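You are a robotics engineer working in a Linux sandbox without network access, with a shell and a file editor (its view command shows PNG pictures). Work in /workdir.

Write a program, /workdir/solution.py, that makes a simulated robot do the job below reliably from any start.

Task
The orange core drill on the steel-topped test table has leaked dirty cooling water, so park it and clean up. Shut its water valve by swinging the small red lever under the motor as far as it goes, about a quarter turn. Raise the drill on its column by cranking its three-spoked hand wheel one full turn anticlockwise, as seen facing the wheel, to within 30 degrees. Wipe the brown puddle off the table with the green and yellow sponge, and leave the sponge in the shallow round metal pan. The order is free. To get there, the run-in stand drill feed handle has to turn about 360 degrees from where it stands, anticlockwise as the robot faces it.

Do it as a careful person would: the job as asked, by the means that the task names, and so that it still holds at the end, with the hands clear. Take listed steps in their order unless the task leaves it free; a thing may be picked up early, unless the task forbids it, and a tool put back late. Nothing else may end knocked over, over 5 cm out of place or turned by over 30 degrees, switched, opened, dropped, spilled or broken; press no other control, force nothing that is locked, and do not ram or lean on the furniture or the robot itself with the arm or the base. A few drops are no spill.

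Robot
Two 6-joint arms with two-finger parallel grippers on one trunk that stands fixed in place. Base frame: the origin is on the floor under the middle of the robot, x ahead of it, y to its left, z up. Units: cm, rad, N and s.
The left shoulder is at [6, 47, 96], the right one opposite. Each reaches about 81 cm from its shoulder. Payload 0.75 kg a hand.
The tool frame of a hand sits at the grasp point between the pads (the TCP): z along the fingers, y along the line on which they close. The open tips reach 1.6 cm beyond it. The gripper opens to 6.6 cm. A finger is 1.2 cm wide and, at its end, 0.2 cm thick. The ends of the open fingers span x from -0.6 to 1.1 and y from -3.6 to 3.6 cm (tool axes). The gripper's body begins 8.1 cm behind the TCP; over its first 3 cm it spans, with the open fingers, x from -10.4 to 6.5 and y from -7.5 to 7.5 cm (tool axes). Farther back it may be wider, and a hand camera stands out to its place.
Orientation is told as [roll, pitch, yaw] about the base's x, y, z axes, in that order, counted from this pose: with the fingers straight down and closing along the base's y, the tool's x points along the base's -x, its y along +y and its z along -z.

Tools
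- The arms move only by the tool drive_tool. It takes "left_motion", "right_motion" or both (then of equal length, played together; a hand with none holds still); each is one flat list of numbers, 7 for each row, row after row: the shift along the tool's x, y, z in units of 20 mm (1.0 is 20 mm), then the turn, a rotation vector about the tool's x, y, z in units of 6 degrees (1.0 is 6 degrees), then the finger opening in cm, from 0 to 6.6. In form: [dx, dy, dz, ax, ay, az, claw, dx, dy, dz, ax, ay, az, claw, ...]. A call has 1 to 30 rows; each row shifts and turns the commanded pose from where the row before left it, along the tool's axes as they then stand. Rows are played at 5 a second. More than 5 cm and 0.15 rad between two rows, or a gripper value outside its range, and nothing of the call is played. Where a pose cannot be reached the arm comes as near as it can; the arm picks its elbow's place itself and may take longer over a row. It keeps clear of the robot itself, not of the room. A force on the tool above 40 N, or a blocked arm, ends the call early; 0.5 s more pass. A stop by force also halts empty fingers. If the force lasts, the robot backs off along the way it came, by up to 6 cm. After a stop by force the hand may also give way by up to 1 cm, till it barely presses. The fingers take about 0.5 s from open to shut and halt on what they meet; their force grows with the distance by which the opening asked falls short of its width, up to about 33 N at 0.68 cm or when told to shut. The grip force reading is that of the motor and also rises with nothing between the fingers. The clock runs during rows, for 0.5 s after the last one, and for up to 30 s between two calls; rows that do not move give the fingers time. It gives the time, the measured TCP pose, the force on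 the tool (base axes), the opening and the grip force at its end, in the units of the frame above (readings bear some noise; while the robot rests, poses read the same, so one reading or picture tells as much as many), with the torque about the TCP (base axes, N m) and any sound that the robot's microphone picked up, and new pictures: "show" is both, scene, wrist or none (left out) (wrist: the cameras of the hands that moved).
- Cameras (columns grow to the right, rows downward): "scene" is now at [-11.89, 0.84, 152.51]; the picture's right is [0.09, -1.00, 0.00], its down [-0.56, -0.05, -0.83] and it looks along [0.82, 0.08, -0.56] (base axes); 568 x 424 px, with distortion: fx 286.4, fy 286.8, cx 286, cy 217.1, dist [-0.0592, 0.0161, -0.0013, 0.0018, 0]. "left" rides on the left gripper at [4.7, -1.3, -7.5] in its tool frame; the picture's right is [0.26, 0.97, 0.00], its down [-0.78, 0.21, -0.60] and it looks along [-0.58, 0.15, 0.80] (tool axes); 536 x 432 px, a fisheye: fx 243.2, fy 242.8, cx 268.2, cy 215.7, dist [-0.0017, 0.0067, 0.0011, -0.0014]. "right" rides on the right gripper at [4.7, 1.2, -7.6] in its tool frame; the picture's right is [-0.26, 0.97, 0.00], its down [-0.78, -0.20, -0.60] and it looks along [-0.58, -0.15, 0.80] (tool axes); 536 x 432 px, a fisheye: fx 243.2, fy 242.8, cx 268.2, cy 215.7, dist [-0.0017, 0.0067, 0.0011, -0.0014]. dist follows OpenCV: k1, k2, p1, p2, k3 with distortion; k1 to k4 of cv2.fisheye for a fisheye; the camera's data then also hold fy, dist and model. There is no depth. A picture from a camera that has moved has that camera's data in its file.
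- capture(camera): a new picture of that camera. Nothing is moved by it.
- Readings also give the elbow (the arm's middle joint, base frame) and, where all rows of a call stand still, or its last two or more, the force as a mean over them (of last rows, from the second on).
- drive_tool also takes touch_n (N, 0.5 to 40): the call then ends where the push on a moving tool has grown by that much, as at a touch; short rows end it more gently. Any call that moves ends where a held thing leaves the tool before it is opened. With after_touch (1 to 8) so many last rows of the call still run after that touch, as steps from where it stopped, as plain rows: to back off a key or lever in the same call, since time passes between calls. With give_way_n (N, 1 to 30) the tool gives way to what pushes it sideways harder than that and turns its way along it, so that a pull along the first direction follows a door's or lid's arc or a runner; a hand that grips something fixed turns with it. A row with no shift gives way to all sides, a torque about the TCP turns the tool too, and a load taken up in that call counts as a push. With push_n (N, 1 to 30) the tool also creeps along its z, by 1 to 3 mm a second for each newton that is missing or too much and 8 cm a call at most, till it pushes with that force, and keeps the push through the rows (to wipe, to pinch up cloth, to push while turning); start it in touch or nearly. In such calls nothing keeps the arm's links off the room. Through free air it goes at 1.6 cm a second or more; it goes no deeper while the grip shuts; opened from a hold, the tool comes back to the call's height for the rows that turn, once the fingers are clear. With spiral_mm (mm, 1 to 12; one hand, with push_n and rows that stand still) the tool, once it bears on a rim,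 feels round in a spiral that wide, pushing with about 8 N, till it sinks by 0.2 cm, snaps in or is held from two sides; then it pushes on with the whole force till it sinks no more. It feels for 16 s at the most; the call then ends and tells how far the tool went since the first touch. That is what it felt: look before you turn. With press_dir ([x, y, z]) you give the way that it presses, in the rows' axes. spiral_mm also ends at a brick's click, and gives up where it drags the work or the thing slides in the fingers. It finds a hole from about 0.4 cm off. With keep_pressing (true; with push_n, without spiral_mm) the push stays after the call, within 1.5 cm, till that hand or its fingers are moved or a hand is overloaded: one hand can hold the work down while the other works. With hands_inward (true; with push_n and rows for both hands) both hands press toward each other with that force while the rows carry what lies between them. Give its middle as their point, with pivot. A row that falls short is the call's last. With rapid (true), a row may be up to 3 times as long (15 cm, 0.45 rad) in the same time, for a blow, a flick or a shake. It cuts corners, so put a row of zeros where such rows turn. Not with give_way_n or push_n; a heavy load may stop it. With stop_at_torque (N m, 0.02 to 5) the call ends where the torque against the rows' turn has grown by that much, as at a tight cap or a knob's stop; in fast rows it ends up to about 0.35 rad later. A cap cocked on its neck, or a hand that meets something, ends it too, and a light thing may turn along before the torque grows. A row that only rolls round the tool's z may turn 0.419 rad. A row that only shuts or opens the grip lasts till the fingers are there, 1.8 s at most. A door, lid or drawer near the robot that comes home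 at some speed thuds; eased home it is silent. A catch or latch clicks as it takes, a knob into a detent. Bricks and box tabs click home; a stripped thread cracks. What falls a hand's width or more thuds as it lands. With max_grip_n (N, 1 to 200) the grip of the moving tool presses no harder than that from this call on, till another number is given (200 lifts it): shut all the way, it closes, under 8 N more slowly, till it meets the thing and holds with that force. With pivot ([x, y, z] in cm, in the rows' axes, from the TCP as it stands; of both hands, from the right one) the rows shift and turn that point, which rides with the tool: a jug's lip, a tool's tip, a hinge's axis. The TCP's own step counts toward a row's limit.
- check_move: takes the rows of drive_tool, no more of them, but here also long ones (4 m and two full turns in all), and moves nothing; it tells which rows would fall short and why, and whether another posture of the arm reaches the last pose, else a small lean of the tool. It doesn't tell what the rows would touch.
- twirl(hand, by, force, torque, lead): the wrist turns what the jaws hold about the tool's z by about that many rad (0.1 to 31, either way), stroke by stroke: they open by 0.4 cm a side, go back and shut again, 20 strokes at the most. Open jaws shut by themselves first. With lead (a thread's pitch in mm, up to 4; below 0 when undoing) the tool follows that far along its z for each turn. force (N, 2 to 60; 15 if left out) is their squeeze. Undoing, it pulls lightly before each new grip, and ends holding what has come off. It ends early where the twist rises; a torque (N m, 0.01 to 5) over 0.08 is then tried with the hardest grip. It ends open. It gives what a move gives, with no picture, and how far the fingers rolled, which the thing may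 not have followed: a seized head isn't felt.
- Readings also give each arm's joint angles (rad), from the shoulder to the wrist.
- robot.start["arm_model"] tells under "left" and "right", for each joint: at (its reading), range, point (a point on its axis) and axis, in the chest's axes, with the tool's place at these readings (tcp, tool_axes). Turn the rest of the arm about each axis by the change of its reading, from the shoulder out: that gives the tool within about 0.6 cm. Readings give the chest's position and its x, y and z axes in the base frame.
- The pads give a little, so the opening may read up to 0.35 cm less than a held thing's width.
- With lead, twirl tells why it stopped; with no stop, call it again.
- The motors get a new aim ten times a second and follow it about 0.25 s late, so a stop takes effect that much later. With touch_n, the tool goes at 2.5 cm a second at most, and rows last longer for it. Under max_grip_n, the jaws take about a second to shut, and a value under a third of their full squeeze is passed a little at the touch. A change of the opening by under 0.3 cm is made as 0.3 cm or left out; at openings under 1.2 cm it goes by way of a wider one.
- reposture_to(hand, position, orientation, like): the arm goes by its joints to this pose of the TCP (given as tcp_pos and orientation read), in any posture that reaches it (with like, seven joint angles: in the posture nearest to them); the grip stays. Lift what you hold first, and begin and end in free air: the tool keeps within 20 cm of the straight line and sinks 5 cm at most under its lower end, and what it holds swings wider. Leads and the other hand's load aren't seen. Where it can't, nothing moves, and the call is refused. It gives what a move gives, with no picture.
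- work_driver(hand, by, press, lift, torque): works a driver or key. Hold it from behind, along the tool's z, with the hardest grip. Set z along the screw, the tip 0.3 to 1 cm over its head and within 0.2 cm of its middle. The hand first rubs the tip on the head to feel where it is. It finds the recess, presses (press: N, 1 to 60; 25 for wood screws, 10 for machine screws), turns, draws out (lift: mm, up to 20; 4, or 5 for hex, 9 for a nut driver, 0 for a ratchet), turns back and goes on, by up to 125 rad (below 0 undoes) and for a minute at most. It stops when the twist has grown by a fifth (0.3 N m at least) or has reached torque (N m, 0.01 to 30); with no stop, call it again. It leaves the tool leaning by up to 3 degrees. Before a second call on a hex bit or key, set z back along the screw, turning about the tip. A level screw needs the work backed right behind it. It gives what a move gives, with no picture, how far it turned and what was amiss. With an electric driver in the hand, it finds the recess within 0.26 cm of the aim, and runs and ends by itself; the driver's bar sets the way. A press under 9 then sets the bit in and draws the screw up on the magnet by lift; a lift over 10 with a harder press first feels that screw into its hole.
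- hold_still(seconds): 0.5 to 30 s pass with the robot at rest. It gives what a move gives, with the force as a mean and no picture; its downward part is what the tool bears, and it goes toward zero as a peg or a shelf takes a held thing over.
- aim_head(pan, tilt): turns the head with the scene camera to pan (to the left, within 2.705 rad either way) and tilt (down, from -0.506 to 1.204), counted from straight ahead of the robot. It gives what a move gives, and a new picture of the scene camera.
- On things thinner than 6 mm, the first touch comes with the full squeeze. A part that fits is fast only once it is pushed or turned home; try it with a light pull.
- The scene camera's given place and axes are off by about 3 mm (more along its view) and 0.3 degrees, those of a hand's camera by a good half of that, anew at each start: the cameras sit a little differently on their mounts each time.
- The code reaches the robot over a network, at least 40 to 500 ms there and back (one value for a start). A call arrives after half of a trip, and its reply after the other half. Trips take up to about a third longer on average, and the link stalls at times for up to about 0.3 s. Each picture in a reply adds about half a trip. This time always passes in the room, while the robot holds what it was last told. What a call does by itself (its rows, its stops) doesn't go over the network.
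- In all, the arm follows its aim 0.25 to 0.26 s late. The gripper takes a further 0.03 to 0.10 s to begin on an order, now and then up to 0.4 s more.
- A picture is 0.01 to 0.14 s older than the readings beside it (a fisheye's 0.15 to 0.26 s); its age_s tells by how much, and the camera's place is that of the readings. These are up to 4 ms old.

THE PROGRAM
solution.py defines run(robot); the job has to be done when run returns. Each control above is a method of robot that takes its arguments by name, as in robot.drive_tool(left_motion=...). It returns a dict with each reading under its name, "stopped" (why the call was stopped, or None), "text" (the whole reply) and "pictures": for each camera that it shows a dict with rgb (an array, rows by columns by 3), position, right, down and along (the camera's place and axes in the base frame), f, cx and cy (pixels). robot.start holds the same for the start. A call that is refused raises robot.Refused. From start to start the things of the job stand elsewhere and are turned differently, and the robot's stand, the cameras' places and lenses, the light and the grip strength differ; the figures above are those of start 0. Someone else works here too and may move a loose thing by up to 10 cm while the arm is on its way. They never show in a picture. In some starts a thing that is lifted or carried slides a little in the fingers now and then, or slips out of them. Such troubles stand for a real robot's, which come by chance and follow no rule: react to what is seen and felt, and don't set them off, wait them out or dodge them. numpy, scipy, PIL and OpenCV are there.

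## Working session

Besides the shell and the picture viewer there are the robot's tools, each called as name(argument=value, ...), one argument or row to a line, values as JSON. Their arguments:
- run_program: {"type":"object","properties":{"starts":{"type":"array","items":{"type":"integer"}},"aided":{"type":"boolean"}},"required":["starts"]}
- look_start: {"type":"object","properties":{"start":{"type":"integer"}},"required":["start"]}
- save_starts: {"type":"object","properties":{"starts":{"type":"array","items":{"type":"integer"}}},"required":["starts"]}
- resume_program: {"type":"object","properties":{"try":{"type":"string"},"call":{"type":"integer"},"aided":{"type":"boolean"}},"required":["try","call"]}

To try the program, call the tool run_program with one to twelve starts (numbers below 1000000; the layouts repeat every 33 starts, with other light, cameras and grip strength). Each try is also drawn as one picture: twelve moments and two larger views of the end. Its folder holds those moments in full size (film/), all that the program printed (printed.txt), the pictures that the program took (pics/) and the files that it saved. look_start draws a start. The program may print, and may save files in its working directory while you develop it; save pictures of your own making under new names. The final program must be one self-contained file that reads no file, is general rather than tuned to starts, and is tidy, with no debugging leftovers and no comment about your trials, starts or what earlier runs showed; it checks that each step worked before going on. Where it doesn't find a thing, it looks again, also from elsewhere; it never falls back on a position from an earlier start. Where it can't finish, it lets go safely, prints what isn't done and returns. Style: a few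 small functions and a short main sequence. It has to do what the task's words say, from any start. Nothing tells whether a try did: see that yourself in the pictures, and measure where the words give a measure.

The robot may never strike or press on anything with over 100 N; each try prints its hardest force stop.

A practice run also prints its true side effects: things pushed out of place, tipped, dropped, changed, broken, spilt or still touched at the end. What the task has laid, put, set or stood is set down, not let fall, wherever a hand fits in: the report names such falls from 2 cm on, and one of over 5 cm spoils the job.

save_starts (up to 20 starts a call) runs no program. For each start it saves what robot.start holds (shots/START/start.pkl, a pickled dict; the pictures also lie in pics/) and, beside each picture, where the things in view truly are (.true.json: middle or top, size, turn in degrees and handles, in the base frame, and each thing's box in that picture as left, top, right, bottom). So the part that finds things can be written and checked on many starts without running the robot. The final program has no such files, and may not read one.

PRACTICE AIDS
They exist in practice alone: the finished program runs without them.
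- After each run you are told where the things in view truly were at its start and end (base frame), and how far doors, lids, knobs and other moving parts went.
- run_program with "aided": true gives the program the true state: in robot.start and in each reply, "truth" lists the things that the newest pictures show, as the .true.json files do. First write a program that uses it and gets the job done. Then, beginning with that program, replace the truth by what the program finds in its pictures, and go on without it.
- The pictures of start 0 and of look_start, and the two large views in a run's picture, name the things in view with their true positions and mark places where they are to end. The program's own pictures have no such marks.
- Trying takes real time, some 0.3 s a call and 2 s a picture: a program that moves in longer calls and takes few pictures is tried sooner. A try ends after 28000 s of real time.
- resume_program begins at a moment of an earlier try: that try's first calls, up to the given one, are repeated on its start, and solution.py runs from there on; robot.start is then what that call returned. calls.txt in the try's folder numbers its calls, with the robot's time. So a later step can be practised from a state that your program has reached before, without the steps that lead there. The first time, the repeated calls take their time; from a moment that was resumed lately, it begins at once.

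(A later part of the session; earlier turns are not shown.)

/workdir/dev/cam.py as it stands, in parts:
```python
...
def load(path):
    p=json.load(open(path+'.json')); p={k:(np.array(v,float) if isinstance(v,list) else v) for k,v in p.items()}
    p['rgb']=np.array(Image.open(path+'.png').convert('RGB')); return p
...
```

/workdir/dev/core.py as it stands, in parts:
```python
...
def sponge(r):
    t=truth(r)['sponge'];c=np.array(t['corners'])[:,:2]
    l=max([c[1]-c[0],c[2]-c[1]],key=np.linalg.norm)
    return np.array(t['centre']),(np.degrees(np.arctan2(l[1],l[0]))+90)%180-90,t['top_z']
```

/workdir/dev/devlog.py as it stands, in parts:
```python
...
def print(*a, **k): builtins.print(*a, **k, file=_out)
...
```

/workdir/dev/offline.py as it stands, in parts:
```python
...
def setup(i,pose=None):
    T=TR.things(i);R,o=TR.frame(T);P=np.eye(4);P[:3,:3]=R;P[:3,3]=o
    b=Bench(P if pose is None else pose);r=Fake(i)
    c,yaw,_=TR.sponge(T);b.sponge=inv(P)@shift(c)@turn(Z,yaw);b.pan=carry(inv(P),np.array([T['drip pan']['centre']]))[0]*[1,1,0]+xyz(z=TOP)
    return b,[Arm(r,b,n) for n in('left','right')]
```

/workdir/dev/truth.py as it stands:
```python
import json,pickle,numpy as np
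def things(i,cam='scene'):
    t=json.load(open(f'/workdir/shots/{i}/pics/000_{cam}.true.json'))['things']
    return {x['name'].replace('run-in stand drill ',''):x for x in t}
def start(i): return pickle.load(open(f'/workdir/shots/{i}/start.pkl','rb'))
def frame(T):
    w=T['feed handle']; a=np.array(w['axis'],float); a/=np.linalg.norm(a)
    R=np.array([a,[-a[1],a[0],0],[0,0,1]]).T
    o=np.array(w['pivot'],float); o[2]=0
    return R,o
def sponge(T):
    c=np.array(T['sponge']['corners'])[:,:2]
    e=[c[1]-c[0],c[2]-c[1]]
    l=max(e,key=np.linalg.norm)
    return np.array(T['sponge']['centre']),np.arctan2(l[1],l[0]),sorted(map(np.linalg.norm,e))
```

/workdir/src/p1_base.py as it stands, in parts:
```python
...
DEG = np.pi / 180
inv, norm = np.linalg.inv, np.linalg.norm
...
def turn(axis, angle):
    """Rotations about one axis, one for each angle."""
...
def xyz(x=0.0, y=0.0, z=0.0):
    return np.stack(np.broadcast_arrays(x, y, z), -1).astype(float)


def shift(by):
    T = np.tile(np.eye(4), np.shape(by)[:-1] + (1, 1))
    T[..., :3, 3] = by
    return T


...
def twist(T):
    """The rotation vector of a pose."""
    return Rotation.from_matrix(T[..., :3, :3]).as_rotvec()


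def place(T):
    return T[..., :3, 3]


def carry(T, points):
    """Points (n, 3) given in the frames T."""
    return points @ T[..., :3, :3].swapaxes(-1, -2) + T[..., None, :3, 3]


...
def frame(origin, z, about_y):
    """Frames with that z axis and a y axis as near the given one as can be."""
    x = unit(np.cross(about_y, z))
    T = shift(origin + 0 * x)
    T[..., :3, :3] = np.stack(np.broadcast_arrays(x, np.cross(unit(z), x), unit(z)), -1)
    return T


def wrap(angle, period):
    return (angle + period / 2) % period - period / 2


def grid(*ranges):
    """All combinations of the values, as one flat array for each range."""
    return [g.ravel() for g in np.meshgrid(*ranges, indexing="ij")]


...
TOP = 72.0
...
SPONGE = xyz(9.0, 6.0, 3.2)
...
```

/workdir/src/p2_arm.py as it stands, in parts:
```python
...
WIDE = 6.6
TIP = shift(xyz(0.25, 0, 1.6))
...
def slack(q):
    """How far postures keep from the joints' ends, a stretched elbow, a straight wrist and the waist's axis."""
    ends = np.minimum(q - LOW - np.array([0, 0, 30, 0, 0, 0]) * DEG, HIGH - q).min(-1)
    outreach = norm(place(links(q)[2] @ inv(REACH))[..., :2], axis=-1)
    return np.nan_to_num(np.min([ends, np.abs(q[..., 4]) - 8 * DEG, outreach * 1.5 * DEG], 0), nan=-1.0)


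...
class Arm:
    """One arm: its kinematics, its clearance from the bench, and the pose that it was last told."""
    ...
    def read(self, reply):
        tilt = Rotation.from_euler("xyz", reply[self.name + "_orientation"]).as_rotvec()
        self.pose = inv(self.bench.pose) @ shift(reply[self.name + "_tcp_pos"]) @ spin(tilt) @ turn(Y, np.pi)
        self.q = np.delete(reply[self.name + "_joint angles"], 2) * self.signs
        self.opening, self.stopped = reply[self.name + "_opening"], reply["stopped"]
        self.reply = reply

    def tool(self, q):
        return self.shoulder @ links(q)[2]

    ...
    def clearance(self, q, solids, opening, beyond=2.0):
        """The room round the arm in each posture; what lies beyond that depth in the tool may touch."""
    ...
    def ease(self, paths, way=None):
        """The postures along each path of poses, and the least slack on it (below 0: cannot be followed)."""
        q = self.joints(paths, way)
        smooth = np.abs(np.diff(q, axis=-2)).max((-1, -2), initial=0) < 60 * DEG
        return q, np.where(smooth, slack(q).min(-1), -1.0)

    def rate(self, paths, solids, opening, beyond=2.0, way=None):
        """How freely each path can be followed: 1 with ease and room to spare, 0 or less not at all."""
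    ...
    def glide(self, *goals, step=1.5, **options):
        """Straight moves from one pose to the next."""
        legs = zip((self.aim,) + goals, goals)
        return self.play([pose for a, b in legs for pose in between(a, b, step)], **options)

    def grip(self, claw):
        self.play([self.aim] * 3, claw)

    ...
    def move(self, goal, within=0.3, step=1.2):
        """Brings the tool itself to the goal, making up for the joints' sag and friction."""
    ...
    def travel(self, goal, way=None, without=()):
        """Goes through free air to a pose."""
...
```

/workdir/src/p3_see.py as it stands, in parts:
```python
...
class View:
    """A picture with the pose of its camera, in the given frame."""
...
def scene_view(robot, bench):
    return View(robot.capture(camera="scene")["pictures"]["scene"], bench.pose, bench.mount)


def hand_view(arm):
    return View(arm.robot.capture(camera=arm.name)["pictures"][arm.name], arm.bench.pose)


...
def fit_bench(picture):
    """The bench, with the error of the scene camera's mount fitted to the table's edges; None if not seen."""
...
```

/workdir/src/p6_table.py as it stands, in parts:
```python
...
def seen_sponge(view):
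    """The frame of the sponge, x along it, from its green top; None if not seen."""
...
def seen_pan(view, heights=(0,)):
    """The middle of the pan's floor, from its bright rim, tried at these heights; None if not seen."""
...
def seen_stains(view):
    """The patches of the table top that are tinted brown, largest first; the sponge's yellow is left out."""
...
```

```bash
cd /workdir; cat src/p6_table.py src/p7_sponge.py; cat dev/mk.py dev/devlog.py dev/offline.py dev/e10.py dev/e8.py dev/e9.py dev/t9.py
```

```text
# ---------------------------------------------------------------- finding the sponge, the pan and the puddle

def front_of_table(z, step):
    return xyz(*np.meshgrid(np.arange(NEAR - 4, 3, step), np.arange(10, LEFT + 6, step), indexing="ij"), z)


def is_green(red, green, blue):
    return (2 * green - red - blue > 0.48 * green + 7) & (green > 1.25 * red)


def is_yellow(red, green, blue):
    return (np.minimum(red, green) > 1.6 * blue + 12) & (green < 1.15 * red) & (green > 0.7 * red)


def seen_sponge(view):
    """The frame of the sponge, x along it, from its green top; None if not seen."""
    for points in patches(view, front_of_table(TOP + SPONGE[Z], 0.1), is_green):
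        middle, along, length, width = oblong(points)
        sponge, sight = turn(Z, np.arctan2(along[Y], along[X])), middle - place(view.pose)
        across = unit(np.cross(sight, [0, 0, 1]))
        scale = norm(across @ sponge[:3, :3] * SPONGE) / (np.sqrt(12) * (points @ across).std())
        print('   sponge %.2f x %.2f scale %.2f' % (length, width, scale), middle, 'yaw %.0f' % (wrap(np.arctan2(along[Y], along[X]), np.pi) / DEG))
        if 0.7 < scale < 1.25 and 8 < length * scale < 12 and 5.3 < width * scale < 8.5:
            return shift(middle + sight * (scale - 1) * (norm(sight) < 25) - xyz(z=SPONGE[Z] / 2)) @ sponge
    return None


def seen_slip(view, sponge):
    """How a held sponge lies against the frame it should have, by its yellow near end; None if that is not there."""
    plane = carry(sponge, xyz(-SPONGE[X] / 2, *np.meshgrid(np.arange(-7, 7, 0.07), np.arange(-7, 5, 0.07))))
    for middle, along, length, width in map(oblong, patches(view, plane, is_yellow)[:1]):
        middle += (middle - place(view.pose)) * (SPONGE[Y] / length - 1)
        off, along = carry(inv(sponge), middle) + xyz(SPONGE[X] / 2, 0, 0.35), along @ sponge[:3, :3]
        roll = wrap(np.arctan2(along[Z], along[Y]), np.pi)
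        print('   slip %.2f x %.2f' % (length, width), off, 'roll %.0f' % (roll / DEG))
        if 4 < length < 9:
            return shift(off) @ turn(X, roll)
    return None


def seen_pan(view, heights=(0,)):
    """The middle of the pan's floor, from its bright rim, tried at these heights; None if not seen."""
    found, round_ = [], np.arange(0, 360, 6) * DEG
    for height in heights:
        plane = front_of_table(TOP + PAN_HEIGHT + height, 0.2)
        light, match = np.log(view.colours(plane).min(-1) + 20), 0
        for way in np.c_[np.sin(round_), np.cos(round_)]:
            inner, rim, outer = (cv2.warpAffine(light, np.c_[np.eye(2), way * (PAN_RADIUS + off) / 0.2],
                                                light.shape[::-1], borderValue=np.nan) for off in (-0.7, -0.15, 0.4))
            match += np.nan_to_num(np.clip([rim - inner, rim - outer], -0.12, 0.12).mean(0) / 0.12) / len(round_)
        best = plane.reshape(-1, 3)[match.argmax()]
        found.append((match.max(), match[norm(plane - best, axis=-1) > 2].max(), *best - xyz(z=PAN_HEIGHT)))
    match, rival, *middle = max(found)
    print('   pan', np.array(middle), 'match %.2f rival %.2f' % (match, rival))
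    return np.array(middle) if match > 0.25 else None


def seen_stains(view):
    """The patches of the table top that are tinted brown, largest first; the sponge's yellow is left out."""
    plane = front_of_table(TOP, 0.15)
    red, _, blue = np.moveaxis(view.colours(plane), -1, 0)
    steel = (gap(plane + xyz(z=3), FIXTURES) > 2.9) & (gap(plane, FIXTURES[:1]) < 0.1) & (red > 70)
    tint = (red - blue) / (red + 20)
    tint -= np.median(tint[steel])
    foam = cv2.dilate(np.uint8((tint > 0.47) & (red > 70)), np.ones((25, 25))) > 0
    return patches(view, plane, lambda *_: steel & ~foam & (tint > 0.09))
# ---------------------------------------------------------------- wiping

PINCH = 3.6
HOVER, ABOVE = shift(xyz(z=-8)), shift(xyz(z=-4.2))
ALL_ROUND = np.arange(0, 360, 10) * DEG


def holding(tilt, lean=0.0):
    """The pose of a tool that holds the sponge by its sides, in the sponge's frame."""
    return shift(xyz(z=0.8)) @ turn(X, lean) @ turn(Y, np.pi - tilt)


def lifted(poses, height):
    return shift(xyz(z=height)) @ poses


def lanes(puddle, yaw):
    """Frames of a sponge that goes sideways over the puddle and back, starting beside it."""
    seen = carry(turn(Z, -yaw), puddle)
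    (near, right, _), (far, left, _) = seen.min(0), seen.max(0)
    stops = xyz([near + 3.2, near + 3.2, far - 3.2, far - 3.2], [right - 3.5, left - 0.5, left - 0.5, right - 3.5], TOP + SPONGE[Z] / 2)
    return turn(Z, yaw) @ shift(stops)


def plan_wipe(arm, hold, puddle):
    """The best frames for wiping with this hold, and their worth."""
    options = np.array([lanes(puddle, yaw) for yaw in ALL_ROUND])
    worth = arm.rate(options @ hold, arm.bench.solids(without=["sponge"]), PINCH, beyond=-2)
    return options[worth.argmax()], worth.max()


def plan_lay(arm, hold):
    """The best frame for laying the sponge in the pan with this hold, and its worth."""
    options = shift(arm.bench.pan + xyz(z=SPONGE[Z] / 2 + 0.3)) @ turn(Z, ALL_ROUND)
    paths = np.stack([lifted(options, 5), options], 1) @ hold
    worth = arm.rate(paths, arm.bench.solids(without=["sponge"]), WIDE, beyond=-3)
    return options[worth.argmax()], worth.max()


def plan_hold(arm, sponge, puddle):
    """The sponge's frame, one end first, and a hold that serves for the rest of the job; None if there is none."""
    plans, solids = [], arm.bench.solids(without=["sponge"])
    for tilt, lean in zip(*grid(np.arange(0, 41, 5) * DEG, [-8 * DEG, 0, 8 * DEG])):
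        hold, ends = holding(tilt, lean), sponge @ turn(Z, np.array([0, np.pi]))
        worth = arm.rate(np.stack([ends @ hold @ HOVER, ends @ hold], 1), solids, WIDE, beyond=-2)
        if worth.max() > 0.3:
            all_ = [worth.max(), plan_lay(arm, hold)[1], plan_wipe(arm, hold, puddle)[1]]
            plans.append((min(all_) + 0.2 * sum(all_) - 2 * abs(lean), ends[worth.argmax()], hold, np.array([tilt / DEG, lean / DEG] + all_)))
    best = max(plans, key=lambda plan: plan[0], default=[-1])
    print('   hold', best[-1])
    return best[1:3] if best[0] > 0.3 else None


def home_in(arm, sponge, hold, backs):
    """Closes in on the sponge by the hand's camera. Gives its frame as the arm reckons it; None if it is lost."""
    for back in backs:
        arm.move(sponge @ hold @ shift(xyz(z=-back)), 0.4)
        seen = seen_sponge(hand_view(arm), close=True)
        if seen is None:
            return None
        step = inv(sponge) @ seen
        yaw = wrap(twist(step)[Z], np.pi)
        print('   step', place(step), yaw / DEG)
        if norm(place(step)) > 4.5 or abs(yaw) > 15 * DEG:
            return None
        sponge = sponge @ shift(place(step)) @ turn(Z, yaw)
    return sponge
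"""mk.py main.py [run call]...: builds solution.py from the parts, the dev log and a main; with runs and calls, embeds those moments' states."""
import sys,glob,pickle,numpy as np
src='\n\n\n'.join(open(f).read().strip() for f in sorted(glob.glob('/workdir/src/p*.py')))+'\n'
if sys.argv[1]=='final':
    open('/workdir/solution.py','w').write(src); sys.exit()
src+='\n'+open('/workdir/dev/devlog.py').read()
states=[]
for run,call in zip(sys.argv[2::2],sys.argv[3::2]):
    d=glob.glob(f'/workdir/runs/{run}')[0]
    t=float([l for l in open(d+'/calls.txt') if l.split()[0]==call][0].split()[1])
    L=[e for e in pickle.load(open(d+'/log.pkl','rb')) if e['r']['clock']<=t+.051];e=L[-1]
    states.append(dict(t=t,state={k:(v.tolist() if hasattr(v,'tolist') else v) for k,v in e['state'].items()},
        aims={x['h']:(x['pose'] if x['r']['stopped'] else x['aim']).tolist() for x in L},claws={x['h']:x.get('claw',0) for x in L}))
if states: src+=f'''
def resumed(robot):
    S=min({states},key=lambda s:abs(s['t']-robot.start['clock']))
    robot.start.setdefault('arm_model',{{'left':{{'point':[0,[6,47,0]]}},'right':{{'point':[0,[6,-47,0]]}}}})
    bench=Bench(np.eye(4))
    for k,v in S['state'].items(): setattr(bench,k,np.array(v) if isinstance(v,list) else v)
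    arms=[Arm(robot,bench,n) for n in('left','right')]
    for a in arms:
        a.home=np.array([0,-.336,1.585,0,1.9,0]);a.aim=np.array(S['aims'].get(a.name,a.aim));a.claw=S['claws'].get(a.name,WIDE)
    return bench,arms
'''
if sys.argv[1]!='-': src+=open('/workdir/dev/'+sys.argv[1]).read()
open('/workdir/solution.py','w').write(src)
import pickle, sys, builtins, time as _time
np.set_printoptions(precision=1, suppress=True, linewidth=220)
LOG, VIEWS = [], [0]
_T0 = _time.time()
_out = open('log.txt', 'w', buffering=1)
def print(*a, **k): builtins.print(*a, **k, file=_out)
say = builtins.print
def TRUTH(r):
    t = r.get('truth') or []
    return {x['name'].replace('run-in stand drill ', ''): x for x in (t['things'] if isinstance(t, dict) else t)}
def WHO(n=2):
    f = sys._getframe(n); names = []
    while f and len(names) < 5 and f.f_code.co_name != 'run':
        names.append(f.f_code.co_name); f = f.f_back
    return '<'.join(n for n in names if n not in ('glide', 'play', 'note', 'keep'))
def facts(bench, T, who):
    tr = ''
    if ('stroke' in who or 'raise' in who) and 'feed handle' in T: tr = 'wheel %.0f' % T['feed handle']['now']
    elif 'valve' in who or 'lever' in who: tr = 'valve %s' % T.get('water valve', {}).get('now')
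    elif 'sponge' in T:
        c = np.array(T['sponge']['corners']); e = max([c[1] - c[0], c[2] - c[1]], key=lambda v: norm(v[:2]))
        e = inv(bench.pose)[:3, :3] @ e
        tr = 'sp %s %.0f' % (carry(inv(bench.pose), np.array([T['sponge']['centre']]))[0], wrap(np.arctan2(e[1], e[0]), np.pi) / DEG)
    return tr
_play = Arm.play
def play(s, poses, claw=None, **kw):
    ok = _play(s, poses, claw, **kw)
    r = s.reply; who = WHO(1)
    F = inv(s.bench.pose)[:3, :3] @ r[s.name + '_force']
    LOG.append(dict(h=s.name, who=who, r={k: v for k, v in r.items() if k != 'pictures'}, aim=poses[-1], pose=s.pose, q=s.q, qaim=s.joints(poses[-1]), bench=s.bench.pose, mount=s.bench.mount, turned=s.bench.turned, claw=float(s.claw), state={k: v for k, v in vars(s.bench).items()}))
    pickle.dump(LOG, open('log.pkl', 'wb'))
    stop = (r['stopped'] or '').replace('the force on the tool passed its limit', 'F').replace('stopped in row', 'STOP').replace('(%s hand)' % s.name, '').split('(the read')[0]
    print('%5.1f %s %-18s n%d' % (r['clock'], s.name[0], who[:18], len(poses)), place(s.pose), 'lag', place(poses[-1]) - place(s.pose), 'F', F.round().astype(int), 'op %.1f' % s.opening, (np.nan_to_num(s.q) / DEG).round().astype(int), facts(s.bench, TRUTH(r), who), stop[:70])
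    return ok
Arm.play = play
def keep(robot, bench, camera, arm=None):
    r = robot.capture(camera=camera); who = WHO(2); VIEWS[0] += 1
    p = r['pictures'][camera]
    pickle.dump(dict(p=p, who=who, truth=TRUTH(r), state=dict(vars(bench)), pose=arm and arm.pose, opening=arm and arm.opening), open('view_%03d.pkl' % VIEWS[0], 'wb'))
    print('      view %d %s %s' % (VIEWS[0], camera, who), facts(bench, TRUTH(r), who))
    return p
def scene_view(robot, bench): return View(keep(robot, bench, 'scene'), bench.pose, bench.mount)
def hand_view(arm): return View(keep(arm.robot, arm.bench, arm.name, arm), arm.bench.pose)
import sys,glob,pickle,time
sys.path.insert(0,'/workdir/dev')
import truth as TR
for f in sorted(glob.glob('/workdir/src/p*.py')): exec(open(f).read())
np.set_printoptions(precision=1,suppress=True,linewidth=200)
class Fake:
    def __init__(s,i): s.start=TR.start(i)
def setup(i,pose=None):
    T=TR.things(i);R,o=TR.frame(T);P=np.eye(4);P[:3,:3]=R;P[:3,3]=o
    b=Bench(P if pose is None else pose);r=Fake(i)
    c,yaw,_=TR.sponge(T);b.sponge=inv(P)@shift(c)@turn(Z,yaw);b.pan=carry(inv(P),np.array([T['drip pan']['centre']]))[0]*[1,1,0]+xyz(z=TOP)
    return b,[Arm(r,b,n) for n in('left','right')]
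def run(robot):
    bench=fit_bench(robot.start['pictures']['scene'])
    arms=[Arm(robot,bench,n) for n in('left','right')]
    arm=min(arms,key=lambda a:norm(place(a.shoulder)[:2]-[-15,50]))
    view=scene_view(robot,bench)
    bench.sponge,bench.pan,puddle=seen_sponge(view),seen_pan(view),seen_stains(view)[0]
    sponge,hold=plan_hold(arm,bench.sponge,puddle)
    arm.travel(sponge@hold@shift(xyz(z=-10)))
    felt=home_in(arm,sponge,hold,[9,6,4.2])
    arm.move(felt@hold,0.3)
    hand_view(arm)
    arm.grip(PINCH)
    hand_view(arm)
    err=shift(place(felt)-place(sponge));print('err',place(err))
    arm.move(lifted(felt@hold,3),0.6)
    hand_view(arm);scene_view(robot,bench)
    path=err@plan_wipe(arm,hold,puddle)[0]@hold
    arm.glide(lifted(path[0],2));arm.move(path[0],0.5)
    for p in path: arm.glide(lifted(p,-1.0),step=1.0);scene_view(robot,bench)
    hand_view(arm)
    arm.move(lifted(path[-1],6),1.0)
    lay=err@plan_lay(arm,hold)[0]@hold
    arm.glide(lifted(lay,6));arm.move(lifted(lay,5),0.5)
    hand_view(arm);print([len(p) for p in seen_stains(scene_view(robot,bench))])
    arm.move(lay,0.4)
    hand_view(arm)
    arm.grip(WIDE)
    arm.glide(lifted(arm.aim,10))
    hand_view(arm);scene_view(robot,bench)
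def run(robot):
    bench=fit_bench(robot.start['pictures']['scene'])
    arms=[Arm(robot,bench,n) for n in('left','right')]
    arm=min(arms,key=lambda a:norm(place(a.shoulder)[:2]-[-25,0]))
    raise_drill(arm)
def run(robot):
    bench,arms=resumed(robot)
    arm=min(arms,key=lambda a:norm(place(a.shoulder)[:2]-[-25,0]))
    bench.turned = seen_turn(scene_view(robot, bench), bench, range(3), 30 * DEG)
    shut_valve(arm)
exec(open('/workdir/dev/offline.py').read())
np.set_printoptions(precision=2)
B=pickle.load(open('/workdir/dev/benches.pkl','rb'))
for i in range(33):
    b,arms=setup(i);arm=min(arms,key=lambda a:norm(place(a.shoulder)[:2]-[-15,50]))
    v=View(TR.start(i)['pictures']['scene'],*B[i]);pud=seen_stains(v)[0]
    d=place(b.sponge)-place(arm.shoulder)
    print(i,arm.name[0],'D %.0f phi %.0f'%(norm(d[:2]),wrap(twist(b.sponge)[2]-np.arctan2(d[1],d[0]),np.pi)/DEG),'pud',len(pud),pud.min(0)[:2].round(1),pud.max(0)[:2].round(1),end='')
    plan_hold(arm,b.sponge,pud)
```

View /workdir/start0/pics/000_scene.png

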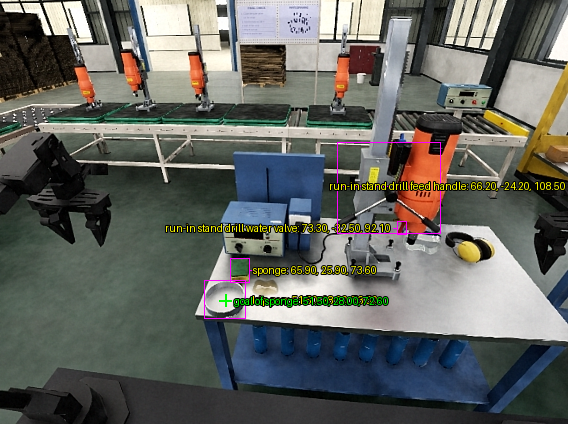

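```bash
cd /workdir; cat runs/020_start0/log.txt | cut -c1-220; ls runs/020_start0 runs/020_start0/pics | head -60
```

```text
      view 1 scene scene_view sp [-9.1 49.5 73.6] 12
   sponge 10.51 x 6.46 [-8.3 50.3 75.2] yaw 12
   pan [-22.7  52.8  75. ] match 0.56 rival 0.21
   hold [30.   0.   0.4  0.8  0.5]
  5.2 l travel             n16 [-13.5  49.8  83. ] lag [ 0.3 -0.5  0.1] F [-19   9   4] op 6.6 [-27  43  74  27  43 -55] sp [-9.1 49.5 73.6] 12 
  6.0 l move<home_in       n1 [-12.6  49.2  82.4] lag [ 0.4 -0.4  0.1] F [-18   9   4] op 6.6 [-27  44  73  28  42 -56] sp [-9.1 49.5 73.6] 12 
      view 2 left hand_view<home_in sp [-9.1 49.5 73.6] 12
   sponge 9.65 x 6.28 [-9.2 49.4 75.2] yaw 12
   step [-1.6 -0.8  0.5] -0.13465853852646856
  7.3 l move<home_in       n2 [-12.7  48.6  80.1] lag [ 0.4 -0.4  0.2] F [-18  10   5] op 6.6 [-27  47  72  29  40 -58] sp [-9.1 49.5 73.6] 12 
      view 3 left hand_view<home_in sp [-9.1 49.5 73.6] 12
   sponge 9.44 x 6.11 [-9.6 49.4 75.2] yaw 12
   step [-0.1  0.1 -0.3] 0.25502078944844137
  8.6 l move<home_in       n2 [-11.9  49.   78.3] lag [ 0.5 -0.3  0.2] F [-19   9   5] op 6.6 [-27  50  70  29  39 -58] sp [-9.1 49.5 73.6] 12 
      view 4 left hand_view<home_in sp [-9.1 49.5 73.6] 12
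   sponge 9.08 x 6.03 [-9.8 49.3 75.2] yaw 12
   step [-0.   0.  -0.1] 4.422193866898218e-06
 10.5 l move               n4 [-9.6 49.5 74.5] lag [ 0.3 -0.4  0.2] F [-20  11   8] op 6.6 [-25  58  62  29  39 -56] sp [-9.  49.5 73.6] 11 
      view 5 left hand_view sp [-9.  49.5 73.6] 11
 12.1 l grip               n3 [-9.5 49.5 74.6] lag [ 0.1 -0.3  0.1] F [-12   7   7] op 3.8 [-25  58  61  29  39 -56] sp [-8.9 49.4 73.7] 11 
      view 6 left hand_view sp [-8.9 49.4 73.7] 11
err [-1.6 -1.   0. ]
 13.8 l move               n4 [-10.   49.4  76.5] lag [ 0.4 -0.5  2.6] F [ 25 -11 -10] op 3.8 [-25  56  62  27  42 -54] sp [-9.4 49.4 75.5] 11 
 14.7 l move               n1 [-10.   49.3  77.5] lag [ 0.5 -0.5  2.6] F [ 26 -12  -9] op 3.8 [-25  54  63  27  41 -54] sp [-9.4 49.3 76.4] 11 
      view 7 left hand_view sp [-9.4 49.3 76.4] 11
      view 8 scene scene_view sp [-9.4 49.3 76.4] 11
 18.9 l                    n16 [-22.1  32.7  75. ] lag [ 0.1 -0.9  1.5] F [ 1 -1 -3] op 3.8 [-41  51  76  13  26 -21] sp [-21.5  32.2  73.9] -32 
 20.0 l move               n2 [-21.9  31.4  75.2] lag [ 0.1 -0.6  0.2] F [-11  10   7] op 3.8 [-42  51  76  14  24 -23] sp [-21.4  30.9  74.2] -32 
 20.9 l move               n1 [-21.8  31.8  74.7] lag [ 0.2 -0.2 -0. ] F [-12  10   7] op 3.8 [-41  52  76  14  24 -23] sp [-21.2  31.3  73.7] -31 
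 22.0 l                    n2 [-21.7  31.8  74.2] lag [-0.2 -0.  -0.8] F [-10   8  11] op 3.8 [-41  52  75  15  23 -23] sp [-21.2  31.3  73.6] -31 
      view 9 scene scene_view sp [-21.2  31.3  73.6] -31
 25.4 l                    n13 [-15.4  41.8  73.9] lag [-0.1  1.1 -0.4] F [ 4 -8  5] op 3.8 [-28  52  77  -4  20   6] sp [-15.   41.2  73.6] -29 
      view 10 scene scene_view sp [-15.   41.3  73.6] -30
 26.9 l                    n3 [-13.2  41.5  74. ] lag [-0.1  0.1 -0.6] F [-21  11  10] op 3.8 [-27  55  69  -3  25   6] sp [-12.9  41.1  73.6] -31 
      view 11 scene scene_view sp [-12.9  41.1  73.6] -31
 30.3 l                    n13 [-18.9  31.3  74.1] lag [-0.8 -0.7 -0.6] F [-15  16  10] op 3.8 [-40  57  66  12  28 -19] sp [-18.4  30.8  73.6] -31 
      view 12 scene scene_view sp [-18.4  30.8  73.6] -31
      view 13 left hand_view sp [-18.4  30.8  73.6] -31
 32.9 l move               n8 [-20.7  30.3  79. ] lag [ 0.4 -0.8  3.1] F [  5  -3 -10] op 3.8 [-42  51  67  10  35 -17] sp [-20.1  29.8  78. ] -33 
 34.0 l move               n2 [-19.7  30.7  80.5] lag [ 0.4 -0.6  3.1] F [ 17 -15  -6] op 3.8 [-41  49  67   9  35 -17] sp [-19.1  30.2  79.5] -32 
 39.2 l                    n23 [-24.6  51.9  79.6] lag [ 0.3 -0.1  1.2] F [ 4 -2 -5] op 3.8 [-11  37  94 -38  51 103] sp [-24.7  51.2  78.3] 88 
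      view 14 left hand_view sp [-24.7  51.2  78.3] 88
      view 15 scene scene_view sp [-24.7  51.2  78.3] 88
[87]
 41.4 l move               n5 [-23.9  51.8  75.6] lag [ 0.3 -0.  -0.1] F [-15   3   7] op 3.8 [-11  42  93 -43  47 110] sp [-24.   51.1  74.4] 89 
 42.3 l move               n1 [-23.8  51.8  75.1] lag [-0.4  0.  -0.6] F [5 0 5] op 3.8 [-11  43  93 -43  46 110] sp [-23.9  51.1  74. ] 88 
 43.1 l move               n1 [-24.1  51.9  74.9] lag [-0.7 -0.1 -0.7] F [-1  0  5] op 3.8 [-11  43  93 -43  46 110] sp [-24.1  51.2  73.9] 87 
      view 16 left hand_view sp [-24.2  51.2  73.9] 87
 45.2 l grip               n3 [-24.1  51.9  74.8] lag [-0.6 -0.1 -0.7] F [3 0 1] op 6.6 [-11  43  93 -43  46 110] sp [-24.2  51.2  73.9] 88 
 47.2 l                    n7 [-25.3  52.1  82.3] lag [ 0.6 -0.3  1.8] F [-1  1 -8] op 6.6 [-11  34  93 -35  56  99] sp [-25.1  51.2  73.9] -89 
      view 17 left hand_view sp [-25.1  51.2  73.9] -89
      view 18 scene scene_view sp [-25.1  51.2  73.9] -89
runs/020_start0:
calls.txt
film
film.png
log.pkl
log.txt
pics
printed.txt
solution.py
view_001.pkl
view_002.pkl
view_003.pkl
view_004.pkl
view_005.pkl
view_006.pkl
view_007.pkl
view_008.pkl
view_009.pkl
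view_010.pkl
view_011.pkl
view_012.pkl
view_013.pkl
view_014.pkl
view_015.pkl
view_016.pkl
view_017.pkl
view_018.pkl

runs/020_start0/pics:
000_left.json
000_left.png
000_right.json
000_right.png
000_scene.json
000_scene.png
001_scene.json
001_scene.png
005_left.json
005_left.png
007_left.json
007_left.png
009_left.json
009_left.png
011_left.json
011_left.png
014_left.json
014_left.png
017_left.json
017_left.png
018_scene.json
018_scene.png
024_scene.json
024_scene.png
026_scene.json
026_scene.png
028_scene.json
028_scene.png
030_scene.json
030_scene.png
031_left.json
```

```bash
cd /workdir; time python3 dev/t9.py 2>&1 | cut -c1-200
```

```text
0 l D 63 phi 31 pud 2722 [-19.2  34.9] [-11.2  43.9]   hold [30.    0.    0.42  0.84  0.47]
1 l D 63 phi 54 pud 2467 [-19.   35.2] [-11.7  43.8]   hold [30.   -8.    0.34  0.53  0.52]
2 l D 69 phi -88 pud 2693 [-19.2  34.9] [-11.5  43.9]   hold -1
3 l D 64 phi -73 pud 2511 [-19.2  35.5] [-11.5  43.9]   hold -1
4 l D 69 phi -84 pud 2800 [-19.2  34.9] [-11.2  44.1]   hold -1
5 l D 62 phi 52 pud 2510 [-19.2  35.2] [-11.7  43.8]   hold [30.   -8.    0.44  0.53  0.52]
6 r D 61 phi 10 pud 2763 [-19.3  34.9] [-11.4  44.1]   hold [15.    0.    0.32  0.74  0.74]
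7 l D 66 phi -60 pud 2484 [-19.2  35.1] [-11.5  43.9]   hold -1
8 l D 63 phi -70 pud 2846 [-19.3  34.9] [-11.2  44.1]   hold -1
9 l D 69 phi -69 pud 2564 [-19.3  35.2] [-11.7  43.9]   hold -1
10 l D 64 phi -26 pud 2520 [-19.2  35.1] [-11.4  43.9]   hold [35.    0.    0.46  0.72  0.32]
11 l D 63 phi 13 pud 2441 [-19.2  35.1] [-11.5  43.9]   hold [30.    0.    0.54  0.84  0.49]
12 l D 59 phi 3 pud 2625 [-19.2  34.9] [-11.5  43.8]   hold [20.    0.    0.68  1.    0.65]
13 l D 59 phi -40 pud 2552 [-19.2  35.1] [-11.7  43.9]   hold [20.    0.    0.64  1.    0.66]
14 l D 64 phi -33 pud 2722 [-19.2  35.1] [-11.2  43.9]   hold [30.    0.    0.35  0.84  0.47]
15 l D 66 phi 88 pud 2439 [-18.9  35.4] [-11.5  43.8]   hold -1
16 l D 64 phi 50 pud 2221 [-18.7  35.5] [-11.7  43.8]   hold [30.   -8.    0.31  0.53  0.52]
17 l D 62 phi -87 pud 2656 [-19.2  35.2] [-11.4  43.9]   hold -1
18 l D 61 phi -74 pud 2631 [-19.2  35.2] [-11.5  44.1]   hold [20.    8.    0.33  0.68  0.53]
19 l D 63 phi 78 pud 2441 [-19.   35.2] [-11.4  43.8]   hold -1
20 l D 70 phi 15 pud 2705 [-19.   34.9] [-11.4  44.1]   hold -1
21 l D 66 phi -63 pud 2652 [-19.2  35.1] [-11.1  44.1]   hold -1
22 l D 66 phi -68 pud 2711 [-19.2  35.1] [-11.4  44.1]   hold -1
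23 l D 61 phi -66 pud 2714 [-19.3  35.1] [-11.4  44.1]   hold -1
24 l D 66 phi 74 pud 2038 [-18.6  35.5] [-11.7  43.5]   hold -1
25 l D 65 phi -84 pud 2302 [-18.9  35.4] [-11.8  43.6]   hold -1
26 l D 64 phi 34 pud 2549 [-19.2  35.4] [-11.7  44.1]   hold [35.    0.    0.35  0.72  0.28]
27 l D 61 phi -39 pud 2641 [-19.2  35.1] [-11.5  43.9]   hold [30.    0.    0.51  0.84  0.48]
28 l D 34 phi 69 pud 2606 [-18.9  35.2] [-11.2  43.9]   hold [25.    8.    0.72  0.53  0.66]
29 l D 62 phi -7 pud 2625 [-19.2  35.4] [-11.4  43.9]   hold [25.    0.    0.58  0.91  0.61]
30 l D 70 phi 24 pud 2476 [-19.   35.2] [-11.4  44.1]   hold -1
31 l D 62 phi 9 pud 2391 [-18.9  35.1] [-11.4  43.8]   hold [30.    0.    0.63  0.84  0.48]
32 l D 60 phi -77 pud 2703 [-19.2  34.9] [-11.4  43.9]   hold -1
real	0m9.243s
user	0m8.971s
sys	0m0.405s
```

```bash
cd /workdir; python3 - <<'EOF'
import re
s=open('src/p6_table.py').read()
a=s.index('def seen_slip'); b=s.index('def seen_pan')
s=s[:a]+s[b:]
open('src/p6_table.py','w').write(s)
EOF
cp src/p7_sponge.py dev/p7_old.py
cat > src/p7_sponge.py <<'EOF'
# ---------------------------------------------------------------- picking up the sponge

PINCH, SPREAD = 3.6, 4.0
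TILTS = np.arange(15, 36, 5) * DEG
ALL_ROUND = np.arange(0, 360, 10) * DEG
FOOTPRINT = xyz(*grid([-4.5, -2.2, 0, 2.2, 4.5], [-3, 0, 3]), 0.8)


def lifted(poses, height):
    return shift(xyz(z=height)) @ poses


def holding(tilt):
    """The pose of a tool that holds the sponge by its sides, in the sponge's frame."""
    return shift(xyz(z=0.8)) @ turn(Y, np.pi - tilt)


def hooking(tilt, side):
    """The way to that hold: the jaws barely span the sponge, so one finger goes first and shoves it under the other."""
    tips = xyz(0.3, side * np.array([3.9, 3.9, 3.9, 2.2, 1.6, 1.6]), [6.8, 2.8, 0.3, 0.3, 0.3, -0.85])
    leans = side * np.array([20, 20, 20, 20, 0, 0]) * DEG
    return shift(tips) @ turn(X, -leans) @ turn(Y, np.pi - tilt) @ shift(-xyz(0.5, side * WIDE / 2, 1.6))


def pressing(yaw, tilt):
    """The poses of a tool whose fingertips rest on the sponge's top, in the sponge's frame."""
    return shift(xyz(z=SPONGE[Z] / 2)) @ turn(Z, yaw) @ turn(Y, np.pi - tilt) @ inv(TIP)


def lanes(puddle, yaw):
    """Frames of a sponge that goes sideways over the puddle and back, starting beside it."""
    seen = carry(turn(Z, -yaw), puddle)
    (near, right, _), (far, left, _) = seen.min(0), seen.max(0)
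    stops = xyz([near + 3.2, near + 3.2, far - 3.2, far - 3.2], [right - 3.5, left - 0.5, left - 0.5, right - 3.5], TOP + SPONGE[Z] / 2)
    return turn(Z, yaw) @ shift(stops)


def plan_wipe(arm, tilt, puddle):
    """The best frames for wiping with this hold, and their worth."""
    options = np.array([lanes(puddle, yaw) for yaw in ALL_ROUND])
    worth = arm.rate(options @ holding(tilt), arm.bench.solids(without=["sponge"]), PINCH, beyond=-2)
    return options[worth.argmax()], worth.max()


def plan_lay(arm, tilt):
    """The best frame for laying the sponge in the pan with this hold, and its worth."""
    options = shift(arm.bench.pan + xyz(z=SPONGE[Z] / 2 + 0.3)) @ turn(Z, ALL_ROUND)
    paths = np.stack([lifted(options, 5), options], 1) @ holding(tilt)
    worth = arm.rate(paths, arm.bench.solids(without=["sponge"]), WIDE, beyond=-3)
    return options[worth.argmax()], worth.max()


def rate_holds(arm, sponges, puddle):
    """The worth of each way to take the sponge from each frame, for the pick and for the rest of the job."""
    solids, worth = arm.bench.solids(without=["sponge"]), {}
    for tilt in TILTS:
        later = min(plan_wipe(arm, tilt, puddle)[1], plan_lay(arm, tilt)[1])
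        for end, side in zip(*grid([0, np.pi], [-1, 1])):
            pick = arm.rate(sponges[:, None] @ turn(Z, end) @ hooking(tilt, side), solids, WIDE, beyond=-2)
            worth[end, tilt, side] = np.minimum(pick, later + 0.3) * 0.8 + 0.2 * np.minimum(pick, later)
            if later < 0.2: worth[end, tilt, side] = 0 * pick
    return worth
EOF
cat > dev/t15.py <<'EOF'
exec(open('/workdir/dev/offline.py').read())
np.set_printoptions(precision=2)
B=pickle.load(open('/workdir/dev/benches.pkl','rb'))
for i in range(33):
    b,arms=setup(i);arm=min(arms,key=lambda a:norm(place(a.shoulder)[:2]-[-15,50]))
    v=View(TR.start(i)['pictures']['scene'],*B[i]);pud=seen_stains(v)[0]
    d=place(b.sponge)-place(arm.shoulder)
    w=rate_holds(arm,b.sponge[None],pud);k=max(w,key=lambda k:w[k][0])
    P=b.sponge@turn(Z,k[0])@hooking(*k[1:]);q,sp=arm.ease(P)
    print(i,arm.name[0],'D %.0f phi %.0f'%(norm(d[:2]),wrap(twist(b.sponge)[2]-np.arctan2(d[1],d[0]),np.pi)/DEG),place(b.sponge)[:2].round(0),'pan',b.pan[:2].round(0),'tilt %.0f side %d w %.2f'%(k[1]/DEG,k[2],w[k][0]),'slack',(slack(q)/DEG).round(),'room',arm.clearance(q,b.solids(without=['sponge']),WIDE,-2).round(1), 'wipe',np.array([plan_wipe(arm,t,pud)[1] for t in TILTS]),'lay',np.array([plan_lay(arm,t)[1] for t in TILTS]))
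EOF
time python3 dev/t15.py | cut -c1-230
```

```text
0 l D 63 phi 31 [-9. 50.] pan [-24.  52.] tilt 30 side 1 w 0.34 slack [18. 13. 10. 12. 10.  8.] room [7.7 5.4 3.7 3.5 3.8 2.8] wipe [0.02 0.24 0.38 0.47 0.26] lay [1.   1.   0.91 0.84 0.72]
1 l D 63 phi 54 [-8. 52.] pan [-24.  52.] tilt 15 side -1 w -0.00 slack [-57. -11. -11. -57. -57. -57.] room [nan 4.  3.5 nan nan nan] wipe [0.09 0.29 0.42 0.5  0.29] lay [1.   1.   0.91 0.84 0.72]
2 l D 69 phi -88 [-4. 53.] pan [-24.  52.] tilt 15 side -1 w -0.00 slack [-57. -57. -57. -57. -57. -57.] room [nan nan nan nan nan nan] wipe [-0.72 -0.29  0.08  0.23  0.31] lay [1.   1.   0.91 0.84 0.71]
3 l D 64 phi -73 [-7. 56.] pan [-24.  52.] tilt 15 side -1 w -0.00 slack [-57. -57. -57. -57. -57. -57.] room [nan nan nan nan nan nan] wipe [0.08 0.28 0.41 0.49 0.28] lay [1.   1.   0.91 0.84 0.72]
4 l D 69 phi -84 [-5. 45.] pan [-24.  52.] tilt 15 side -1 w -0.00 slack [-57. -57. -57. -57. -57. -57.] room [nan nan nan nan nan nan] wipe [0.03 0.24 0.38 0.47 0.26] lay [1.   1.   0.91 0.84 0.72]
5 l D 62 phi 52 [-9. 53.] pan [-24.  52.] tilt 35 side 1 w 0.14 slack [21. 18. 16. 18.  5.  4.] room [7.8 4.2 2.  2.1 3.4 2.5] wipe [0.1  0.3  0.43 0.5  0.28] lay [1.   1.   0.91 0.84 0.72]
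6 r D 61 phi 10 [-11.  52.] pan [-23.  52.] tilt 20 side 1 w 0.45 slack [24. 20. 18. 18. 15. 14.] room [7.7 3.8 1.3 1.2 1.7 1.4] wipe [0.74 0.69 0.63 0.56 0.49] lay [0.74 0.84 0.85 0.8  0.67]
7 l D 66 phi -60 [-5. 55.] pan [-20.  52.] tilt 15 side -1 w -0.00 slack [-57. -57. -57. -57. -57. -57.] room [nan nan nan nan nan nan] wipe [0.07 0.25 0.35 0.4  0.31] lay [1.   0.99 0.91 0.83 0.71]
8 l D 63 phi -70 [-10.  49.] pan [-24.  55.] tilt 15 side -1 w -0.00 slack [-57. -57. -57. -57. -57. -57.] room [nan nan nan nan nan nan] wipe [0.01 0.23 0.37 0.46 0.26] lay [1.   1.   0.91 0.84 0.72]
9 l D 69 phi -69 [-4. 54.] pan [-18.  53.] tilt 15 side -1 w -0.00 slack [-57. -57. -57. -57. -57. -57.] room [nan nan nan nan nan nan] wipe [-0.72 -0.31  0.11  0.17  0.22] lay [0.83 0.91 0.88 0.8  0.69]
10 l D 64 phi -26 [-9. 55.] pan [-23.  56.] tilt 30 side -1 w 0.32 slack [19. 14. 12. 13. 10.  9.] room [7.1 4.1 2.  2.3 3.3 2.9] wipe [-0.72 -0.3   0.09  0.24  0.32] lay [1.   1.   0.91 0.84 0.72]
11 l D 63 phi 13 [-7. 58.] pan [-23.  55.] tilt 30 side 1 w 0.50 slack [24. 20. 18. 17. 14. 13.] room [7.1 5.3 4.8 3.9 2.5 2.1] wipe [0.06 0.27 0.4  0.49 0.31] lay [1.   1.   0.91 0.84 0.72]
12 l D 59 phi 3 [-8. 52.] pan [-24.  52.] tilt 25 side -1 w 0.72 slack [28. 23. 21. 21. 20. 19.] room [6.4 4.6 4.1 3.9 2.3 2.3] wipe [0.54 0.65 0.64 0.5  0.49] lay [1.   1.   0.91 0.84 0.72]
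13 l D 59 phi -40 [-8. 53.] pan [-24.  52.] tilt 20 side -1 w 0.49 slack [23. 18. 15. 17. 15. 13.] room [6.  4.2 2.  2.8 1.7 1.7] wipe [0.55 0.66 0.64 0.51 0.5 ] lay [1.   1.   0.91 0.84 0.72]
14 l D 64 phi -33 [-7. 54.] pan [-24.  52.] tilt 30 side -1 w 0.23 slack [19. 14. 12. 13.  7.  6.] room [5.4 4.6 2.4 3.1 1.7 1.7] wipe [0.03 0.25 0.39 0.47 0.26] lay [1.   1.   0.91 0.84 0.72]
15 l D 66 phi 88 [-5. 55.] pan [-24.  52.] tilt 15 side -1 w -0.00 slack [  6.   6.   4. -13. -57. -57.] room [ 1.1  0.8  0.8 -0.8  nan  nan] wipe [0.06 0.27 0.4  0.48 0.28] lay [1.   1.   0.91 0.84 0.72]
16 l D 64 phi 50 [-7. 54.] pan [-24.  52.] tilt 15 side -1 w -0.00 slack [-57. -57. -57. -57. -57. -57.] room [nan nan nan nan nan nan] wipe [0.1  0.3  0.43 0.51 0.29] lay [1.   1.   0.91 0.84 0.72]
17 l D 62 phi -87 [-10.  54.] pan [-24.  52.] tilt 15 side -1 w -0.00 slack [ 24.  20.  17.  14. -57. -57.] room [6.1 4.  1.8 2.3 nan nan] wipe [0.07 0.27 0.4  0.48 0.26] lay [1.   1.   0.91 0.84 0.72]
18 l D 61 phi -74 [-9. 56.] pan [-24.  52.] tilt 15 side -1 w -0.72 slack [-57. -57. -57. -57. -57. -57.] room [nan nan nan nan nan nan] wipe [0.39 0.52 0.62 0.43 0.4 ] lay [1.   1.   0.91 0.84 0.72]
19 l D 63 phi 78 [-7. 54.] pan [-23.  55.] tilt 15 side -1 w -0.72 slack [ 17.  14.  11.   7. -57. -57.] room [3.6 3.4 2.6 1.2 nan nan] wipe [0.39 0.52 0.62 0.47 0.43] lay [1.   1.   0.91 0.84 0.72]
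20 l D 70 phi 15 [-6. 52.] pan [-24.  52.] tilt 15 side -1 w -0.00 slack [-57. -57. -57. -57. -57. -57.] room [nan nan nan nan nan nan] wipe [-0.72 -0.72 -0.3   0.06  0.18] lay [1.   1.   0.9  0.83 0.7 ]
21 l D 66 phi -63 [-5. 56.] pan [-21.  55.] tilt 15 side -1 w -0.00 slack [-57. -57. -57. -57. -57. -57.] room [nan nan nan nan nan nan] wipe [0.04 0.25 0.39 0.48 0.27] lay [1.   1.   0.91 0.83 0.71]
22 l D 66 phi -68 [-5. 53.] pan [-24.  52.] tilt 15 side -1 w -0.00 slack [-57. -57. -57. -57. -57. -57.] room [nan nan nan nan nan nan] wipe [0.04 0.25 0.39 0.47 0.25] lay [1.   1.   0.91 0.84 0.72]
23 l D 61 phi -66 [-10.  51.] pan [-24.  52.] tilt 25 side -1 w -0.31 slack [28. 24. 21. 18. -3. -4.] room [6.6 3.6 1.1 1.6 0.4 0.2] wipe [0.38 0.51 0.61 0.43 0.39] lay [1.   1.   0.91 0.84 0.72]
24 l D 66 phi 74 [-5. 53.] pan [-22.  54.] tilt 15 side -1 w -0.00 slack [-10.  -6.  -6. -57. -57. -57.] room [1.6 1.3 0.8 nan nan nan] wipe [0.1  0.29 0.43 0.51 0.32] lay [1.   1.   0.91 0.84 0.71]
25 l D 65 phi -84 [-7. 50.] pan [-22.  56.] tilt 15 side -1 w -0.00 slack [ 15.  12.   9.   4. -57. -57.] room [3.5 3.3 2.  1.3 nan nan] wipe [0.1  0.29 0.43 0.52 0.3 ] lay [1.   1.   0.91 0.84 0.71]
26 l D 64 phi 34 [-6. 56.] pan [-24.  52.] tilt 35 side 1 w 0.24 slack [13.  9.  6.  8.  8.  7.] room [6.5 5.2 3.8 3.6 2.7 2.3] wipe [0.08 0.28 0.41 0.49 0.28] lay [1.   1.   0.91 0.84 0.72]
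27 l D 61 phi -39 [-10.  57.] pan [-24.  52.] tilt 25 side -1 w 0.34 slack [21. 16. 13. 15. 11.  9.] room [7.5 3.8 1.4 2.2 3.4 3.3] wipe [0.05 0.25 0.39 0.48 0.26] lay [1.   1.   0.91 0.84 0.72]
28 l D 34 phi 69 [-9. 56.] pan [-23.  52.] tilt 35 side -1 w -0.31 slack [ 5. -1. -4. -2. 28. 28.] room [ 4.8  4.5  2.7  3.1 -0.3 -0.3] wipe [0.49 0.56 0.58 0.68 0.63] lay [0.31 0.43 0.37 0.35 0.29]
29 l D 62 phi -7 [-9. 51.] pan [-24.  52.] tilt 30 side -1 w 0.58 slack [26. 22. 19. 19. 17. 16.] room [8.2 6.  3.6 3.6 3.2 2.1] wipe [0.38 0.51 0.61 0.44 0.39] lay [1.   1.   0.91 0.84 0.72]
30 l D 70 phi 24 [-7. 50.] pan [-23.  56.] tilt 15 side -1 w -0.00 slack [-57. -57. -57. -57. -57. -57.] room [nan nan nan nan nan nan] wipe [-0.72 -0.72 -0.31  0.08  0.2 ] lay [1.   0.98 0.9  0.82 0.7 ]
31 l D 62 phi 9 [-9. 56.] pan [-24.  54.] tilt 30 side 1 w 0.58 slack [25. 21. 19. 18. 17. 16.] room [6.5 4.7 4.  4.  3.2 2.1] wipe [0.04 0.25 0.39 0.48 0.29] lay [1.   1.   0.91 0.84 0.72]
32 l D 60 phi -77 [-7. 52.] pan [-24.  52.] tilt 35 side -1 w -0.36 slack [ 25.  21.  18.  15. -10. -12.] room [ 2.9  2.9  1.7  0.3 -3.  -3. ] wipe [0.53 0.64 0.64 0.49 0.49] lay [1.   1.   0.91 0.84 0.72]
real	0m12.993s
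user	0m12.536s
sys	0m0.496s
```

```bash
cd /workdir; cat > dev/e11.py <<'EOF'
def run(robot):
    bench=fit_bench(robot.start['pictures']['scene'])
    arms=[Arm(robot,bench,n) for n in('left','right')]
    arm=min(arms,key=lambda a:norm(place(a.shoulder)[:2]-[-15,50]))
    view=scene_view(robot,bench)
    bench.sponge,bench.pan,puddle=seen_sponge(view),seen_pan(view),seen_stains(view)[0]
    S=bench.sponge;R=S@shift(-place(S)@S[:3,:3]);R[:3,3]=0
    seen=carry(inv(R),puddle);(near,right,_),(far,left,_)=seen.min(0),seen.max(0)
    rect=carry(R,xyz([near+2.5,near+2.5,far-2.5,far-2.5],[right+1,left-1,left-1,right+1],TOP+1.6))
    stops=np.vstack([place(S),xyz(-6.5,43,TOP+1.6),rect,rect,xyz(-21,29,TOP+1.6)])
    frames=shift(stops)@R
    solids=bench.solids(without=['sponge'])
    yaw,tilt=grid(ALL_ROUND,np.array([25,35,45])*DEG)
    P=pressing(yaw,tilt)
    w=arm.rate(np.r_[[lifted(S,5)],frames][None]@P[:,None],solids,SPREAD,beyond=-2);k=w.argmax();press=P[k]
    print('press',yaw[k]/DEG,tilt[k]/DEG,w[k])
    arm.travel(lifted(S@press,6))
    arm.move(lifted(S@press,5),0.5)
    seen=seen_sponge(hand_view(arm))
    err=shift(place(seen)-place(S));print('err',place(err))
    path=err@frames@press
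    arm.grip(SPREAD)
    arm.move(lifted(path[0],0.5),0.4)
    hand_view(arm)
    down=shift(xyz(z=-2.0))
    arm.glide(down@path[0],step=0.7)
    for p,f in zip(path,frames):
        arm.glide(down@p,step=0.8);print('     want',place(f),'tip',place(arm.pose@TIP))
        hand_view(arm)
    arm.glide(arm.pose@shift(xyz(z=-6)))
    arm.travel(arm.tool(arm.home),1)
    print([len(p) for p in seen_stains(scene_view(robot,bench))])
EOF
python3 dev/mk.py e11.py
```

```text
(no output)
```

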